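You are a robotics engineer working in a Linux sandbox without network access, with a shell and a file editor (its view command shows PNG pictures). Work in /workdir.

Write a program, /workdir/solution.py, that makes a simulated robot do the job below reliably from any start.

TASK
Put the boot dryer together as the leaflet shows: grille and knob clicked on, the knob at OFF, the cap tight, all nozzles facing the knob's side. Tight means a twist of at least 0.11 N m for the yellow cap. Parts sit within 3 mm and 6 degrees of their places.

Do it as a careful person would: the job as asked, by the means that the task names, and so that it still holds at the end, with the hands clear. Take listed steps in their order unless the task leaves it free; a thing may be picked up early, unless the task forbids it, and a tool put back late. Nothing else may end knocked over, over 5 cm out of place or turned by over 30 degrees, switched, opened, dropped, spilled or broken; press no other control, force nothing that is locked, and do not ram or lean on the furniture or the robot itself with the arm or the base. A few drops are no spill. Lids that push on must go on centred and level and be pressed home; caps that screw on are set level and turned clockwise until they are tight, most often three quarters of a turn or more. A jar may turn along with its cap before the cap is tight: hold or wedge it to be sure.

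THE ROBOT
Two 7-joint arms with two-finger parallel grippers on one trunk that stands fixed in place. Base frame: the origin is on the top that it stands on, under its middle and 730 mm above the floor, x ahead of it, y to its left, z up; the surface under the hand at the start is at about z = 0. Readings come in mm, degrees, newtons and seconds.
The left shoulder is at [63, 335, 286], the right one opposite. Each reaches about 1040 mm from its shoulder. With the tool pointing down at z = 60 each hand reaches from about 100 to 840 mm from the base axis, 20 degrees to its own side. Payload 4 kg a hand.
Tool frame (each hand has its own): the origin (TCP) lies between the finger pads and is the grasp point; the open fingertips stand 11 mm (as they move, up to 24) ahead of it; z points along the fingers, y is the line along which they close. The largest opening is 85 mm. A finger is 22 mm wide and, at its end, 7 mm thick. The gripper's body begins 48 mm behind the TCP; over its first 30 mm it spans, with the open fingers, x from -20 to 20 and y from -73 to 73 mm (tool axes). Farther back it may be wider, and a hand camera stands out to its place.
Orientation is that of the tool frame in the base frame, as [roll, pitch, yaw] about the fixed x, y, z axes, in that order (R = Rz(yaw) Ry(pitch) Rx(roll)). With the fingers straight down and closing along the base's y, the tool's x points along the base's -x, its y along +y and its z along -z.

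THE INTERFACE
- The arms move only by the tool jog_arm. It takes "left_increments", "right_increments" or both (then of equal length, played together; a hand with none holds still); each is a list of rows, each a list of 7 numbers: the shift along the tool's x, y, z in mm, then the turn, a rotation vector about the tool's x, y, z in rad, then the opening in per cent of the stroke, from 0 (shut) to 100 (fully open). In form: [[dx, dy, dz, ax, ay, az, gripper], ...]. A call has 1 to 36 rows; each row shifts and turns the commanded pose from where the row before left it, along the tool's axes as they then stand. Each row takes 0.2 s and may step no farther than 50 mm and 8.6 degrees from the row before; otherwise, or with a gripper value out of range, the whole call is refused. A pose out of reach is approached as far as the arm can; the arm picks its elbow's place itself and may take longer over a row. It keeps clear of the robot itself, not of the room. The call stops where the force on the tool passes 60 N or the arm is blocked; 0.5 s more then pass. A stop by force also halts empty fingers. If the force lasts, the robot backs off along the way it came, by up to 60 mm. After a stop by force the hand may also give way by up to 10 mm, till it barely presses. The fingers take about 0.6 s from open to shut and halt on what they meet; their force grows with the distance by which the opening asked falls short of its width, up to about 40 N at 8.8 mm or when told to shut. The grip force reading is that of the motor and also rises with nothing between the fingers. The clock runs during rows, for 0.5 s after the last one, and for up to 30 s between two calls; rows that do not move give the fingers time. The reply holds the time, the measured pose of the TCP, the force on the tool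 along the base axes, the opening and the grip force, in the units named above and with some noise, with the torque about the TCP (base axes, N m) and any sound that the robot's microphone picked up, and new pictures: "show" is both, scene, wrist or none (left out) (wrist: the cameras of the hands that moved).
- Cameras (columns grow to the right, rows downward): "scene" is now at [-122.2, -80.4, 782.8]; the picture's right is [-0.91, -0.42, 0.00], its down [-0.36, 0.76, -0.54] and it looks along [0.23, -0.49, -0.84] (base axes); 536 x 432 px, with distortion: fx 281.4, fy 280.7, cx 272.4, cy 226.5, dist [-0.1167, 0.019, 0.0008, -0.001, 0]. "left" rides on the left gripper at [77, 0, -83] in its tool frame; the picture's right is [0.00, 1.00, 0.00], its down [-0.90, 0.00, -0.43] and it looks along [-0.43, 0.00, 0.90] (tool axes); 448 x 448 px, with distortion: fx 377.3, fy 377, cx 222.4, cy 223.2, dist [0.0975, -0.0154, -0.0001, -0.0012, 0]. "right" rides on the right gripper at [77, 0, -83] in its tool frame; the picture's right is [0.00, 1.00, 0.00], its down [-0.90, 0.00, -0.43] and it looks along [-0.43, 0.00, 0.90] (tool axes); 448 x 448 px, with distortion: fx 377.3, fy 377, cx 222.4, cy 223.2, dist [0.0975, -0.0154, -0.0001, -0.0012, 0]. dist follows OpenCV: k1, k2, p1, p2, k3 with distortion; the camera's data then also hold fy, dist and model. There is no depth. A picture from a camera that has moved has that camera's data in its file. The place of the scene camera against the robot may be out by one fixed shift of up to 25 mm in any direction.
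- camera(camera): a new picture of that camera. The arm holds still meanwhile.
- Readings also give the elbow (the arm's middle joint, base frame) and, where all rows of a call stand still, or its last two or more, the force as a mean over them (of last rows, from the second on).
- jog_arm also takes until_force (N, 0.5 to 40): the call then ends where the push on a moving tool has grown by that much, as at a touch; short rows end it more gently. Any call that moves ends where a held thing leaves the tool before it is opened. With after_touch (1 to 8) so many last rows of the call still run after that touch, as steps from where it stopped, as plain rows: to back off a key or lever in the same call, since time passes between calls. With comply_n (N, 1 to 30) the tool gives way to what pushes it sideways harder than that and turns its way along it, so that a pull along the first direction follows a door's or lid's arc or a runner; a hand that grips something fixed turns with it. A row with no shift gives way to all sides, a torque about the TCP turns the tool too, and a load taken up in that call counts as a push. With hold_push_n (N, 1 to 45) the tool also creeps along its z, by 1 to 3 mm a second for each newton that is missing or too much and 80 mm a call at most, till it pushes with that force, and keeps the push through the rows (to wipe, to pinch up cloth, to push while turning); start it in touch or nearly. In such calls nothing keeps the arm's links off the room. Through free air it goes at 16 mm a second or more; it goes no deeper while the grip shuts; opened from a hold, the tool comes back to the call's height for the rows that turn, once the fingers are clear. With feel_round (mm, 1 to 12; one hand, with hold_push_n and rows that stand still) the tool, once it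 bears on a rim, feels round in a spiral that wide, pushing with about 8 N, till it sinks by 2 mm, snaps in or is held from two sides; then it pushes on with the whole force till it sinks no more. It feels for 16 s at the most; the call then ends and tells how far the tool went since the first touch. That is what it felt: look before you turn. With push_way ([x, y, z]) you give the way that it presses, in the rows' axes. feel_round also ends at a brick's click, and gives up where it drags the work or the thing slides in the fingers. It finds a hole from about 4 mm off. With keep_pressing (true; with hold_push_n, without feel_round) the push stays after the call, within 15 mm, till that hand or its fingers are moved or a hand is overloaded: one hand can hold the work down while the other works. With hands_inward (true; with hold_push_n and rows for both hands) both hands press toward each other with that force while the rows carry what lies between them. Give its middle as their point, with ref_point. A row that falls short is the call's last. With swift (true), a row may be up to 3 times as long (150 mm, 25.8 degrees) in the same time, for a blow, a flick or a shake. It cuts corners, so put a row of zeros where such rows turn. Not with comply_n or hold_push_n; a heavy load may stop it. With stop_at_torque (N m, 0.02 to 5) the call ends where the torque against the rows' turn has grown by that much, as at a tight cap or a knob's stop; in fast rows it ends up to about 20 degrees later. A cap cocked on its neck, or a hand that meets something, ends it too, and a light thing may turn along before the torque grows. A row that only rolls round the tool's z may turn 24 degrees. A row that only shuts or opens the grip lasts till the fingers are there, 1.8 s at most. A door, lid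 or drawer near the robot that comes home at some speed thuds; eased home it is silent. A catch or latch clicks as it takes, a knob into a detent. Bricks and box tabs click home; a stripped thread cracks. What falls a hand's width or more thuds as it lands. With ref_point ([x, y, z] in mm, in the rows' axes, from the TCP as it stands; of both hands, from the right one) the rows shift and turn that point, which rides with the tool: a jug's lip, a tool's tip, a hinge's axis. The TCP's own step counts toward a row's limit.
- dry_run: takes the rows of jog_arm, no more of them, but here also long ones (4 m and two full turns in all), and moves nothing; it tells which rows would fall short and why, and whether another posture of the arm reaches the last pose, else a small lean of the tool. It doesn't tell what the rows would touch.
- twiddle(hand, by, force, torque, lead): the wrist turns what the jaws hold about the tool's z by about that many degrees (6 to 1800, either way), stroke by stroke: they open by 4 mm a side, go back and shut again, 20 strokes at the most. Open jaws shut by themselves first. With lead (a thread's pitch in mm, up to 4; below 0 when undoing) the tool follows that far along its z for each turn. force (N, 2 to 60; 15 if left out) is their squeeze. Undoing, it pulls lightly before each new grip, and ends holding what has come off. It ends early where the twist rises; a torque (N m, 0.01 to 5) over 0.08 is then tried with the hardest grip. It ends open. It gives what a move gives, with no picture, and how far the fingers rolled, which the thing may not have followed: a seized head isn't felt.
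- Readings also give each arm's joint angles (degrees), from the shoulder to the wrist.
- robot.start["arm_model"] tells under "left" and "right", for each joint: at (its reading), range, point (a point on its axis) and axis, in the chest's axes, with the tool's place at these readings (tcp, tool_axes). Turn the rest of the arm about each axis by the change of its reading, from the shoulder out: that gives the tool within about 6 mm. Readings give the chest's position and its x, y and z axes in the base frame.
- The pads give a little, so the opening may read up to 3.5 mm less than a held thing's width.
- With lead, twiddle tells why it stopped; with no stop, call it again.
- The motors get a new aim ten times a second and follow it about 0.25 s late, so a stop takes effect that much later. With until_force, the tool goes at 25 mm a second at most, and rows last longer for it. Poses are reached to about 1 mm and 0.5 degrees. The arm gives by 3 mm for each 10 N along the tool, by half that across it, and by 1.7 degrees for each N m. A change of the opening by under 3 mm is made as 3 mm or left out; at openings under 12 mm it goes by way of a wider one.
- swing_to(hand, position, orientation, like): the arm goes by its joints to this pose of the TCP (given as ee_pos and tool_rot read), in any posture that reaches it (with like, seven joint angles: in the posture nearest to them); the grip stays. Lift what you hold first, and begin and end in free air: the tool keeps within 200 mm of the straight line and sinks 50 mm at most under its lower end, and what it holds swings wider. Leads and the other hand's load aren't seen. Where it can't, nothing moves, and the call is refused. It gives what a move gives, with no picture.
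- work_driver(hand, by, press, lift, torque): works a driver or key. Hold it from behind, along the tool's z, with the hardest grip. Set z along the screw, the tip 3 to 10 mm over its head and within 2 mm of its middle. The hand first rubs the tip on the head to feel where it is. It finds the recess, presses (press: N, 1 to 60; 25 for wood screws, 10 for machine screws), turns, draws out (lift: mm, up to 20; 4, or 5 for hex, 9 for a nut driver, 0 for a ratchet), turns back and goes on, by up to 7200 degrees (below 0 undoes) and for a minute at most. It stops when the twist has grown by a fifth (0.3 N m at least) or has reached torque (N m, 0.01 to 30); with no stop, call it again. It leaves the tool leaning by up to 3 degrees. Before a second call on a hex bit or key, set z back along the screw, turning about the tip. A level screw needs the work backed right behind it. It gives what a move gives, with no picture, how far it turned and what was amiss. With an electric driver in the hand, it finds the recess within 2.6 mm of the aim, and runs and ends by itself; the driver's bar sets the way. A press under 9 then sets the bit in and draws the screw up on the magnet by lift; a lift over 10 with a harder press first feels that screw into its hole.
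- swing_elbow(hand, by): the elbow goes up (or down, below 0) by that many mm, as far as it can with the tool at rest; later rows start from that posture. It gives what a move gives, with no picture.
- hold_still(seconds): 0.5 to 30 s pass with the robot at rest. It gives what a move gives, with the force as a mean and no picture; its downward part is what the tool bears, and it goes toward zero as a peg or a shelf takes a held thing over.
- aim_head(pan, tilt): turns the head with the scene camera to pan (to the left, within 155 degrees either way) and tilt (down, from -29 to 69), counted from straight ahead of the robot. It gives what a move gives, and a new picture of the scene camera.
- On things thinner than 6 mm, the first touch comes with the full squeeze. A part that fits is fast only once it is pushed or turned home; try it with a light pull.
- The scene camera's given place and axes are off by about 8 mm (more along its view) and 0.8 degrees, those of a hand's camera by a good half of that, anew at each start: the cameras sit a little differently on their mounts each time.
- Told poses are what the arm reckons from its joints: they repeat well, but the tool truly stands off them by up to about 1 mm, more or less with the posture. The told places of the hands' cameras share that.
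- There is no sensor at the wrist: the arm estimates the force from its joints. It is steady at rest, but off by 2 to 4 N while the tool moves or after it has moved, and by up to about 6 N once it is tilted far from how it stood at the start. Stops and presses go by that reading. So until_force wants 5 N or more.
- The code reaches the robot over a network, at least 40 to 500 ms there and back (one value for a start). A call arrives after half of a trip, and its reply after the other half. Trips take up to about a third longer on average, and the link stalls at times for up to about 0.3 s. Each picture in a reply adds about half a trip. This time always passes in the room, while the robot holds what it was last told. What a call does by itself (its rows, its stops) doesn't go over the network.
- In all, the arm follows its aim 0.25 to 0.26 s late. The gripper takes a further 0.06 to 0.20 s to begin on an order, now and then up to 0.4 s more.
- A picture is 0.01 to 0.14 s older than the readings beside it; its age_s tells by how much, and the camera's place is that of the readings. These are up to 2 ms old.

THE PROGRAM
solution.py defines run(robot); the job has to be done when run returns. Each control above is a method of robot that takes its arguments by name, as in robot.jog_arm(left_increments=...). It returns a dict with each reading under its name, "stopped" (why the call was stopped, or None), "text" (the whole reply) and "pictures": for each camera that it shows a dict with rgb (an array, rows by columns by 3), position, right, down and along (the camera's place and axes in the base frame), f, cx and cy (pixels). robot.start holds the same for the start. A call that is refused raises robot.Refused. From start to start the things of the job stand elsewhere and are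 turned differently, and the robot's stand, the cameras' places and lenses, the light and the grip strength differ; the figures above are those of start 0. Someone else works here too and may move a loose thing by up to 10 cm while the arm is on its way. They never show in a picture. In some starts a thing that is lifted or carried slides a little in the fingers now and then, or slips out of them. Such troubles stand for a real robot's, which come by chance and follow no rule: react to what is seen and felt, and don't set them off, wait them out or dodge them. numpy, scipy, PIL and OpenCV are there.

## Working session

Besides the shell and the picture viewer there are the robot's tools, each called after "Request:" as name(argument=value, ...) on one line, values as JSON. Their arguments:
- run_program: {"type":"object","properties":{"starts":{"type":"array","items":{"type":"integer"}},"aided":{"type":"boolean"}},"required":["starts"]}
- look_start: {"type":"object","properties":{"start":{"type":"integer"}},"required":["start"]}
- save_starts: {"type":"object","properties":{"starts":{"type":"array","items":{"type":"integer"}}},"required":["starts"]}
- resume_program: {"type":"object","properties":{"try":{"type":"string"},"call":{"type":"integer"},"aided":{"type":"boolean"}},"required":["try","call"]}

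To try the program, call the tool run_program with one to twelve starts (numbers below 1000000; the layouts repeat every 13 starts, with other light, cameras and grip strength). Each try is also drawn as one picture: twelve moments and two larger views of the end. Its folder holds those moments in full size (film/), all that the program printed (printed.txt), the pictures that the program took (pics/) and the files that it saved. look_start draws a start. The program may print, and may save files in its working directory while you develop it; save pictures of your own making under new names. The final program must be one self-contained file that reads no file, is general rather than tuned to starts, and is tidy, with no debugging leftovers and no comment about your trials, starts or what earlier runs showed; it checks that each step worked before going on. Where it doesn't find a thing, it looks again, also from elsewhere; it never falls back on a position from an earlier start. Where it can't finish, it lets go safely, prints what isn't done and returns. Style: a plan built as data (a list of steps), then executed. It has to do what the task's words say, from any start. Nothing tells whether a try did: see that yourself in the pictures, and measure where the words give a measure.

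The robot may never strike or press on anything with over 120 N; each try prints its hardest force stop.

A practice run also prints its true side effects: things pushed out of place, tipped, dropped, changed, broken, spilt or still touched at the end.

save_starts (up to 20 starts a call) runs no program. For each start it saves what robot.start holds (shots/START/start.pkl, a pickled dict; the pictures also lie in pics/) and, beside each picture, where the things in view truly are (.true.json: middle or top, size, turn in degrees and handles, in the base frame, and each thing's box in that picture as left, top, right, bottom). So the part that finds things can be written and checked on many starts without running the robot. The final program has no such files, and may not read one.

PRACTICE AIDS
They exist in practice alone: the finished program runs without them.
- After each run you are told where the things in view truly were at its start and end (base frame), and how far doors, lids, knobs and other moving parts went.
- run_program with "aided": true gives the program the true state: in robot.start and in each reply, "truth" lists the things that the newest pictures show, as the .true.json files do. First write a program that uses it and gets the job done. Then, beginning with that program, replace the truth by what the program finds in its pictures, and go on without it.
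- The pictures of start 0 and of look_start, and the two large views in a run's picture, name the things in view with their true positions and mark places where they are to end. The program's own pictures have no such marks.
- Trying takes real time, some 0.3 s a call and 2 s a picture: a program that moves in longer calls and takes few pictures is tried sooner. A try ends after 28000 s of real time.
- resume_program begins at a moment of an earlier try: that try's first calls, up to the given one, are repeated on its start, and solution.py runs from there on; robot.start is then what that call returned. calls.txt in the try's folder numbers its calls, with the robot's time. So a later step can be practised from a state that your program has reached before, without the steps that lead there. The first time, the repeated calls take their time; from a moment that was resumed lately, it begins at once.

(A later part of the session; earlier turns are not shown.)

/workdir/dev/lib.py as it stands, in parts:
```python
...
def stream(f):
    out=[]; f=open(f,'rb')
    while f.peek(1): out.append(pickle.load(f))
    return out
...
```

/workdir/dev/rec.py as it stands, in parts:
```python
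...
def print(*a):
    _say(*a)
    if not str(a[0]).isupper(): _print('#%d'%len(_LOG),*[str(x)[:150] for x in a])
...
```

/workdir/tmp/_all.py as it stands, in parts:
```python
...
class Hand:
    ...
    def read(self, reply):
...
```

Request:
resume_program(try="029_start4", call=477)

```text
start 4: the program ran to its end; ended at 1369 s after 126 calls; force stops 0; side effects: none; picture: runs/031_start4/film.png
truly, at the start (base frame, mm): fan housing middle [212.0, -582.0, 38.0], turned 100.0 degrees; air duct middle [270.0, -961.0, 51.0], turned 108.0 degrees; air duct middle [194.0, -985.0, 51.0], turned 108.0 degrees; air duct middle [248.0, -892.0, 51.0], turned 108.0 degrees; air duct middle [172.0, -916.0, 51.0], turned 108.0 degrees; air duct middle [226.0, -824.0, 51.0], turned 108.0 degrees; air duct middle [150.0, -848.0, 51.0], turned 108.0 degrees; orange boot nozzle middle [230.0, -354.0, 56.0], turned 95.0 degrees; blue shoe nozzle middle [200.0, -288.0, 59.0], turned 95.0 degrees; orange boot nozzle middle [217.0, -218.0, 56.0], turned 95.0 degrees; blue shoe nozzle middle [188.0, -153.0, 59.0], turned 95.0 degrees; green scent capsule middle [368.0, -389.0, 21.0], turned 94.0 degrees; blue grille middle [389.0, -795.0, 12.0], turned 65.0 degrees; yellow cap middle [309.0, -267.0, 13.0], turned 60.0 degrees; timer knob middle [295.0, -171.0, 9.0], turned 161.0 degrees; red side board middle [390.0, 70.0, 43.0], turned 90.0 degrees
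truly, at the end (base frame, mm): fan housing middle [212.0, -581.0, 38.0], turned 100.0 degrees; air duct middle [147.0, -466.0, 160.0], turned 9.0 degrees; air duct middle [152.0, -785.0, 17.0], turned 102.0 degrees; air duct middle [176.0, -633.0, 90.0], turned 100.0 degrees; air duct middle [189.0, -712.0, 90.0], turned 100.0 degrees; air duct middle [147.0, -466.0, 90.0], turned 99.0 degrees; air duct middle [160.0, -545.0, 90.0], turned 100.0 degrees; orange boot nozzle middle [230.0, -354.0, 56.0], turned 95.0 degrees; blue shoe nozzle middle [176.0, -633.0, 168.0], turned 99.0 degrees; orange boot nozzle middle [217.0, -219.0, 56.0], turned 95.0 degrees; blue shoe nozzle middle [160.0, -545.0, 168.0], turned 100.0 degrees; blue grille middle [265.0, -664.0, 71.0], turned 100.0 degrees; yellow cap middle [247.0, -560.0, 78.0], turned 0.0 degrees; timer knob middle [232.0, -471.0, 75.0], turned 100.0 degrees; red side board middle [390.0, 70.0, 43.0], turned 90.0 degrees; duct holder middle [210.0, -904.0, 13.0], turned 108.0 degrees
#12 Trying again to plug a duct onto column 1: the duct had to be slid to where it can be gripped.
#24 Trying again to plug a duct onto column 1: the duct had to be slid to where it can be gripped.
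#38 Trying again to plug a duct onto column 1: the duct had to be slid to where it can be gripped.
#50 Trying again to plug a duct onto column 1: the duct had to be slid to where it can be gripped.
#62 Trying again to plug a duct onto column 1: the duct had to be slid to where it can be gripped.
#74 Trying again to plug a duct onto column 1: the duct had to be slid to where it can be gripped.
#88 Trying again to plug a duct onto column 1: the duct had to be slid to where it can be gripped.
#100 Trying again to plug a duct onto column 1: the duct had to be slid to where it can be gripped.
#112 Trying again to plug a duct onto column 1: the duct had to be slid to where it can be gripped.
#124 Trying again to plug a duct onto column 1: the duct had to be slid to where it can be gripped.
#124 Could not plug a duct onto column 1: it did not work after several attempts.
#126 Not done: plug a duct onto column 1.
cpu 103 MB 157
```

```bash
cd /workdir && grep "found" runs/031_start4/notes.txt | cut -c1-100; cat > tmp/v.py <<'EOF'
exec(open('/workdir/dev/lib.py').read())
R=stream('/workdir/runs/031_start4/log.pkl')
for n,(nm,kw,r) in enumerate(R[:24],1):
    if n in range(8,13) or n in range(20,25): print(n,nm,{k:v for k,v in kw.items() if 'incre' not in k},len(kw.get('right_increments',[])),r['right_ee_pos'],r['right_ft_force'],round(r['time'],1),r['stopped'])
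print(R[10][2]['text'][-500:])
EOF
python3 tmp/v.py
```

```text
#7 t=969    found duct [181.2, -787.0, 18.2, 122.1, 11.1, -121.4] 0.78
#19 t=1011    found duct [254.5, -756.2, 18.4, 122.8, 12.5, -121.6] 0.83
#31 t=1052    found duct [195.1, -775.3, 18.6, 122.9, 12.9, -121.1] 0.78
#45 t=1097    found duct [252.1, -757.4, 18.7, 122.6, 12.5, -121.2] 0.82
#57 t=1138    found duct [196.6, -775.9, 18.7, 122.7, 13.2, -121.1] 0.76
#69 t=1175    found duct [253.8, -756.6, 18.4, 122.3, 12.7, -121.0] 0.82
#81 t=1215    found duct [197.3, -776.5, 18.4, 122.2, 14.0, -121.1] 0.75
#95 t=1259    found duct [251.5, -758.6, 18.5, 121.8, 12.5, -120.8] 0.81
#107 t=1299    found duct [196.5, -775.2, 17.9, 121.0, 12.6, -121.0] 0.72
#119 t=1338    found duct [253.2, -757.4, 18.5, 121.8, 13.7, -120.9] 0.82
8 jog_arm {} 2 [232.6, -724.3, 249.4] [0.2, -1.6, 0.4] 982.3 None
9 jog_arm {} 18 [121.3, -803.0, 99.4] [-0.4, 1.4, -0.2] 986.6 None
10 jog_arm {'until_force': 6} 26 [121.3, -802.9, 58.8] [-1.5, -1.2, -1.2] 992.2 stopped in row 25 (right hand): the force on the tool changed by as much as was asked; the commanded pose now lies on the row's line, as far along as the tool got
11 jog_arm {'hold_push_n': 6, 'push_way': [0.001745328365898309, -1.222980050563649e-16, 0.9999984769132877]} 16 [195.4, -772.4, 58.8] [-3.9, -1.2, 6.8] 996.0 None
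12 jog_arm {} 4 [195.8, -771.2, 135.6] [-0.8, -0.3, -1.7] 997.3 None
20 jog_arm {} 2 [248.0, -738.5, 249.4] [-1.0, -2.7, -0.8] 1024.0 None
21 jog_arm {} 16 [195.4, -771.6, 98.9] [-0.8, -1.1, -0.2] 1027.8 None
22 jog_arm {'until_force': 6} 25 [195.9, -771.8, 59.3] [-1.2, 0.5, 2.3] 1032.9 stopped in row 22 (right hand): the force on the tool changed by as much as was asked; the commanded pose now lies on the row's line, as far along as the tool got
23 jog_arm {'hold_push_n': 6, 'push_way': [0.001745328365898309, -1.22514845490862e-16, 0.9999984769132877]} 13 [134.8, -791.5, 59.0] [2.0, -1.0, 5.0] 1036.2 None
24 jog_arm {} 4 [134.8, -791.7, 137.4] [-0.2, -0.3, -1.8] 1037.6 None

right_ee_pos: [195.4, -772.4, 58.8]
right_tool_rot: [-180.0, -0.2, -90.2]
right_ft_force: [-3.9, -1.2, 6.8]
right_wrist_torque: [-0.01, -0.41, 0.06]
right_gripper_width: 0.0
right_grip_force: 21.1
right_joint angles: [-58.7, 40.1, 21.8, 102.8, -21.4, 41.1, 1.9]
right_elbow: [197.0, -566.1, 606.1]
right joints allow a turn about the tool's z of: [210.0, -250.0]
chest position: [-0.2, -0.0, 285.9]
chest axes: [[1.0, 0.0, 0.0], [0.0, 1.0, -0.0002], [0.0, 0.0002, 1.0]]
head pan, tilt: [-40.4, 62.6]
```

```bash
cd /workdir && ls && ls src dev tmp | head -150 && wc -l src/*
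```

```text
__pycache__
dev
pics
runs
shots
solution.py
src
start0
tmp
dev:
base.py
build.sh
crop.py
e1.py
e2.py
ed.py
inj.py
kin.py
lib.py
margins.py
mont.py
par.sh
rec.py
resume.py
vis0.py
x1.py
x2.py
x3.py
x4.py
x_common.py

src:
10_geometry.py
20_kit.py
30_camera.py
40_find.py
50_arm.py
60_scene.py
70_planner.py
80_job.py

tmp:
_all.py
a.py
b.py
ba.py
bsd.pkl
c.py
cand0.pkl
cand1.pkl
cols.pkl
corr0.npy
d.py
d14.py
e.py
f.py
g.py
h.py
h2.py
hand0.pkl
hand1.pkl
k.py
l0.py
l1.py
l2.py
l3.py
l4.py
l5.py
l6.py
lf.py
m.png
m0.png
m1.png
m2.png
mem.py
memviews.pkl
mount0.npy
new.txt
o0.txt
o1.txt
oa.txt
ob.txt
old.txt
opt.py
p.py
r_blue_s1.png
r_blue_s2.png
r_blue_u.png
r_duct_a.png
r_duct_b.png
r_duct_s1.png
r_duct_s2.png
r_duct_u.png
r_filter_a.png
r_filter_b.png
r_grille_a.png
r_grille_b.png
r_grille_s1.png
r_grille_s2.png
r_grille_u.png
r_knob_s1.png
r_knob_s2.png
r_knob_u.png
r_leaf_a.png
r_leaf_b.png
r_noz_a.png
r_noz_b.png
r_noz_c.png
r_orange_s1.png
r_orange_s2.png
r_orange_u.png
r_ov_0.png
r_ov_1.png
r_ov_2.png
s.py
s2.py
s3.py
scenes0.pkl
scenes1.pkl
scenes_a.png
scenes_b.png
sol_018.py
sol_021.py
sol_027.py
src_023
src_024
src_025
src_029
src_v0
t.py
t2.py
t3.py
v.py
  229 src/10_geometry.py
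  158 src/20_kit.py
  189 src/30_camera.py
  157 src/40_find.py
  130 src/50_arm.py
  208 src/60_scene.py
  238 src/70_planner.py
  586 src/80_job.py
 1895 total
```

```bash
cd /workdir && cat src/70_planner*
```

```text
# ---------------------------------------------------------------- planning

HOVER = 90
NEAR = 45
MOST_TILT = 68
PATH_MARGIN = 20


@dataclass(eq=False)
class Seat:
    """Where a part is put: its pose, how deep it goes in, and how far above it may be let go."""
    pose: np.ndarray
    depth: float = 0
    drop: float = 2
    on_housing: bool = False


def squared(tool, planned):
    """A tool pose in a part's frame, once the shut fingers have centred the part and turned it flat to them."""
    offset = inv(planned) @ tool
    return planned @ shift(offset[0, 3], 0, offset[2, 3]) @ turn(Y, np.degrees(rotation_vector(offset)[1]))


def clearance(points, obstacles, enough=40):
    """The least distance from the points to the table or an obstacle, up to `enough`."""
    least = min(enough, points[:, 2].min())
    for shape, pose in obstacles:
        near = points[norm(points - apply(pose, shape.centre), axis=1) < shape.radius + max(least, 0)]
        if len(near):
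            least = min(least, shape.distance(apply(inv(pose), near)).min())
    return least


class Planner:
    """Chooses grasps, viewpoints and paths that the arm can reach and that keep clear of things."""

    def __init__(self, arm, scene):
        self.arm, self.scene = arm, scene
        self.failed_grips = []

    def strain(self, tool):
        """A cost for the arm's posture at a tool pose; infinite if it can't be reached."""
        angles = self.arm.posture(tool)
        room = -1 if angles is None else self.arm.room(angles)
        if room < 4:
            return np.inf
        return max(0, 16 - room) / 5 + (angles[6] / 130) ** 2 + (angles[4] / 120) ** 2

    def effort(self, grasp, seat, obstacles):
        """A cost for taking a part from, or leaving it at, a place; infinite if that can't be done."""
        tool = raised(seat.pose, seat.drop) @ grasp.pose
        shut, wide = gripper(round(grasp.width)).skin, gripper(grasp.opening).skin
        room = 5
        for skin, pose in ([(wide, backed(tool, way)) for way in (0, 55, 20, 6, 13, 29, 40)]
                           + [(shut, raised(tool, way)) for way in (0, 12, 25, 55)]):
            room = clearance(apply(pose, skin), obstacles, room)
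            if room < 0.8:
                return np.inf
        strain = self.strain(seat.pose @ grasp.pose)
        if strain == np.inf or np.inf in (self.strain(backed(tool, HOVER)), self.strain(raised(tool, HOVER))):
            return np.inf
        failures = sum(within(tool, other, 15, 25) + within(tool, other, 6, 6) for other in self.failed_grips)
        return strain + (5 - room) / 3 + self.scene.crowding(apply(tool, wide)) + 3 * failures

    def turnings(self, grasp, seat):
        """The like-looking turns of a part at a seat that may be in reach, each with a cost for its tilt."""
        tools = seat.pose @ np.array(grasp.kind.alike) @ grasp.pose
        tilts = np.degrees(np.arccos(np.clip(-tools[:, 2, 2], -1, 1)))
        spans = norm(tools[:, :3, 3] - self.arm.hand * tools[:, :3, 2] - self.arm.shoulder, axis=1)
        usable = (tilts < MOST_TILT) & (spans > 250) & (spans < self.arm.upper + self.arm.fore)
        return [((tilts[index] / 30) ** 2, grasp.kind.alike[index]) for index in np.flatnonzero(usable)]

    def best_turning(self, grasp, seat, obstacles):
        """The least cost of a grasp at a seat, and the grasp as turned for it."""
        best = np.inf, None
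        for cost, spin in self.turnings(grasp, seat):
            turned = Grasp(grasp.kind, spin @ grasp.pose, grasp.width)
            if cost + self.strain(seat.pose @ turned.pose) < best[0]:
                cost += self.effort(turned, seat, obstacles)
                best = (cost, turned) if cost < best[0] else best
        return best

    def transfer(self, part, seats, without=None):
        """The best grasp to take a part to one of the seats, and that seat; None if there is none."""
        source = Seat(part.pose, drop=0)
        obstacles = self.scene.things(without or part) + self.scene.fixtures
        ranked = []
        for grasp in part.kind.grasps:
            at_source = [cost for cost, _ in self.turnings(grasp, source)]
            at_seats = at_source and [cost for seat in seats for cost, _ in self.turnings(grasp, seat)]
            if at_seats:
                ranked.append((grasp.cost + min(at_source), min(at_seats), grasp))
        best, choice = np.inf, None
        for first, second, grasp in sorted(ranked, key=lambda entry: entry[0] + entry[1]):
            if first + second > best - 0.3:
                break
            if not grasp.passes:
                continue
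            picking, turned = self.best_turning(grasp, source, obstacles)
            for seat in seats:
                if grasp.cost + picking + second < best - 0.3:
                    total = grasp.cost + picking + self.best_turning(grasp, seat, obstacles)[0]
                    if total < best:
                        best, choice = total, (turned, seat)
        return choice

    def ranked_spots(self, without=None):
        """The spots on the kit's stretch of table, each with the room round it; the roomy and handy ones first."""
        spots = grid(*self.scene.extent, 20)
        room = self.scene.clutter.query(spots[:, :2], distance_upper_bound=500)[0]
        for shape, pose in self.scene.things(without) + self.scene.fixtures:
            room = np.minimum(room, shape.distance(apply(inv(pose), spots + 10 * Z)))
        reach = norm(spots[:, :2] - self.arm.shoulder[:2], axis=1)
        merit = np.minimum(room, 90) - 0.1 * np.abs(reach - 400) - 0.1 * (spots[:, 0] - self.arm.shoulder[0])
        return [(spots[index], room[index]) for index in np.argsort(-merit)]

    def free_spots(self, kind, without=None):
        """A few spots, well apart, that have room for a part."""
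        chosen = []
        for spot, room in self.ranked_spots(without):
            if room > kind.shape.radius + 10 and all(norm(spot - other) > 100 for other in chosen):
                chosen.append(spot)
        return chosen[:3]

    def stands(self, kind, without=None):
        """Seats where a part can be set down upright, to be gripped anew."""
        if kind.spigot:
            holders = sorted(self.scene.vacant_holders(), key=lambda pose: abs(
                norm(pose[:2, 3] - self.arm.shoulder[:2]) - 420))
            return [Seat(pose @ spin, SPIGOT, 5) for pose in holders[:3] for spin in spins(4 // kind.symmetry)]
        return [Seat(shift(*spot) @ spin @ kind.shape.grounded(turn(Y, lean)))
                for spot in self.free_spots(kind, without)
                for spin in spins(1 if len(kind.alike) > 8 else 8) for lean in kind.leans]

    def beds(self, kind, without=None):
        """For each way in which a part can lie, the seats where it can be laid down, to be gripped anew."""
        spots = self.free_spots(kind, without)
        return [[Seat(shift(*spot) @ spin @ rest) for spot in spots for spin in spins(8)] for rest in kind.fallen]

    def detour(self, part, goal):
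        """A grasp and a place on the way, for a part that can't go to its goal in one grip."""
        kind = part.kind
        stands = self.stands(kind, part)
        onward = stands if kind.pointer else [goal] + stands
        for seats, targets in [(list(stands), [goal])] + [(beds, onward) for beds in self.beds(kind, part)]:
            for _ in range(3):
                choice = seats and self.transfer(part, seats)
                if not choice:
                    break
                if self.transfer(Part(kind, choice[1].pose), targets, part):
                    return choice
                seats.remove(choice[1])
        return None

    def pokes(self, point):
        """Tool poses in which the lowest edge of the shut fingertips touches a point, the easy, upright ones first."""
        tools = [pointing_down(point, yaw, tilt) @ shift(-11 * np.sign(tilt), 0, -fingertip(0))
                 for tilt in (0, 10, 20, 35, 50) for yaw in range(-90, 91, 30)]
        return sorted(tools, key=lambda tool: self.strain(tool) + self.strain(raised(tool, 60))
                      + angle(tool[:3, 2], -Z) / 3)

    def drag(self, part):
        """A tool pose on a part's top, and a clear way along which it can slide to a freer spot; or None."""
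        shape, obstacles = part.kind.rough, self.scene.things(part) + self.scene.fixtures
        core, body = apply(part.pose, part.kind.core), apply(part.pose, shape.skin)
        column = core[norm(core - core.mean(0), axis=1).argmin()] + np.arange(100)[:, None] * Z
        tools = self.pokes(column[np.argmax(shape.distance(apply(inv(part.pose), column)) > 0)])
        slim = min(0, clearance(body, obstacles)) - 3
        for spot, _ in self.ranked_spots(part):
            way = (spot - part.centre) * (1, 1, 0)
            moves = [shift(*way * share) for share in np.linspace(0, 1, 10)]
            if 40 < norm(way) < 160 and all(clearance(apply(move, body), obstacles) > slim for move in moves):
                for tool in tools:
                    if all(self.strain(pose) < np.inf and clearance(apply(pose, gripper(0).skin), obstacles) > 2
                           for pose in [raised(tool, 40)] + [move @ tool for move in moves]):
                        return tool, way
        return None

    def viewpoints(self, point, count):
        """Tool poses that look at a point from well-spread sides."""
        obstacles = self.scene.things() + self.scene.fixtures
        options = []
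        for yaw, tilt, distance in itertools.product(range(-140, 141, 35), (-20, -5, 10, 25), (270, 330, 400)):
            tool = pointing_down((0, 0, 0), yaw, tilt)
            eye = point - distance * tool[:3, :3] @ CAMERA_AXIS
            tool = shift(*(eye - apply(tool, CAMERA_PLACE))) @ tool
            cost = self.strain(tool) + max(0, tilt) / 15 + abs(distance - 300) / 70
            if cost < np.inf and tool[2, 3] > 150 and clearance(apply(tool, gripper(85).skin), obstacles) >= 40:
                options.append((cost, eye, tool))
        chosen = []
        while options and len(chosen) < count:
            merits = [min([norm(eye - other[1]) + gap(tool, other[2])[1] for other in chosen] + [260]) / 40 - cost
                      for cost, eye, tool in options]
            chosen.append(options.pop(np.argmax(merits)))
        return sorted((tool for _, _, tool in chosen), key=lambda tool: np.arctan2(tool[1, 0], tool[0, 0]))

    def ceiling(self, tool):
        """How high the tool can rise straight up from a pose."""
        while tool[2, 3] < 450 and self.strain(raised(tool, 30)) < np.inf:
            tool = raised(tool, 20)
        return tool[2, 3]

    def route(self, hand, goal, load=None):
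        """Rows from the hand's pose to the goal over the lowest clear height, and the posture they end in."""
        skin = gripper(round(hand.width)).skin
        if load:
            skin = np.vstack([skin, apply(inv(load.pose), load.kind.rough.skin)])
        obstacles = self.scene.things() + self.scene.fixtures
        step = (25, 6) if load else (40, 8)
        ends = [apply(pose, skin) for pose in (hand.pose, goal)]
        slim = min(2, *(clearance(points, obstacles) - 1 for points in ends))
        crowded = 2 + max(map(self.scene.crowding, ends))

        def keeps(poses, margin):
            return all(clearance(points, obstacles, margin) >= margin and self.scene.crowding(points) < crowded
                       for points in (apply(pose, skin) for pose in poses))

        ceilings = [(pose, self.ceiling(pose)) for pose in (hand.pose, goal)]
        for height in np.arange(min(hand.pose[2, 3], goal[2, 3]), 450, 20):
            first, last = (lifted(pose, min(height, ceiling)) for pose, ceiling in ceilings)
            up, down = between(hand.pose, first, *step), between(last, goal, *step)
            rising, end = self.arm.follow(hand.angles, up), self.arm.posture(last)
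            if rising is None or end is None or not keeps([first, last], PATH_MARGIN):
                continue
            across = [first]
            for share in np.linspace(0, 1, 41)[1:-1]:
                pose = self.arm.forward(rising[-1] + share * (end - rising[-1]))[0]
                pose[2, 3] = first[2, 3] + share * (last[2, 3] - first[2, 3])
                floor = np.interp(share, (0, 0.4, 0.6, 1), (first[2, 3], height, height, last[2, 3]))
                across.append(lifted(pose, floor))
            across = respaced(across + [last], *step)
            if keeps(across, PATH_MARGIN) and keeps(up + down, slim):
                trail = self.arm.follow(rising[-1], across + down)
                if trail:
                    return up + across + down, trail[-1]
        return None, None
```

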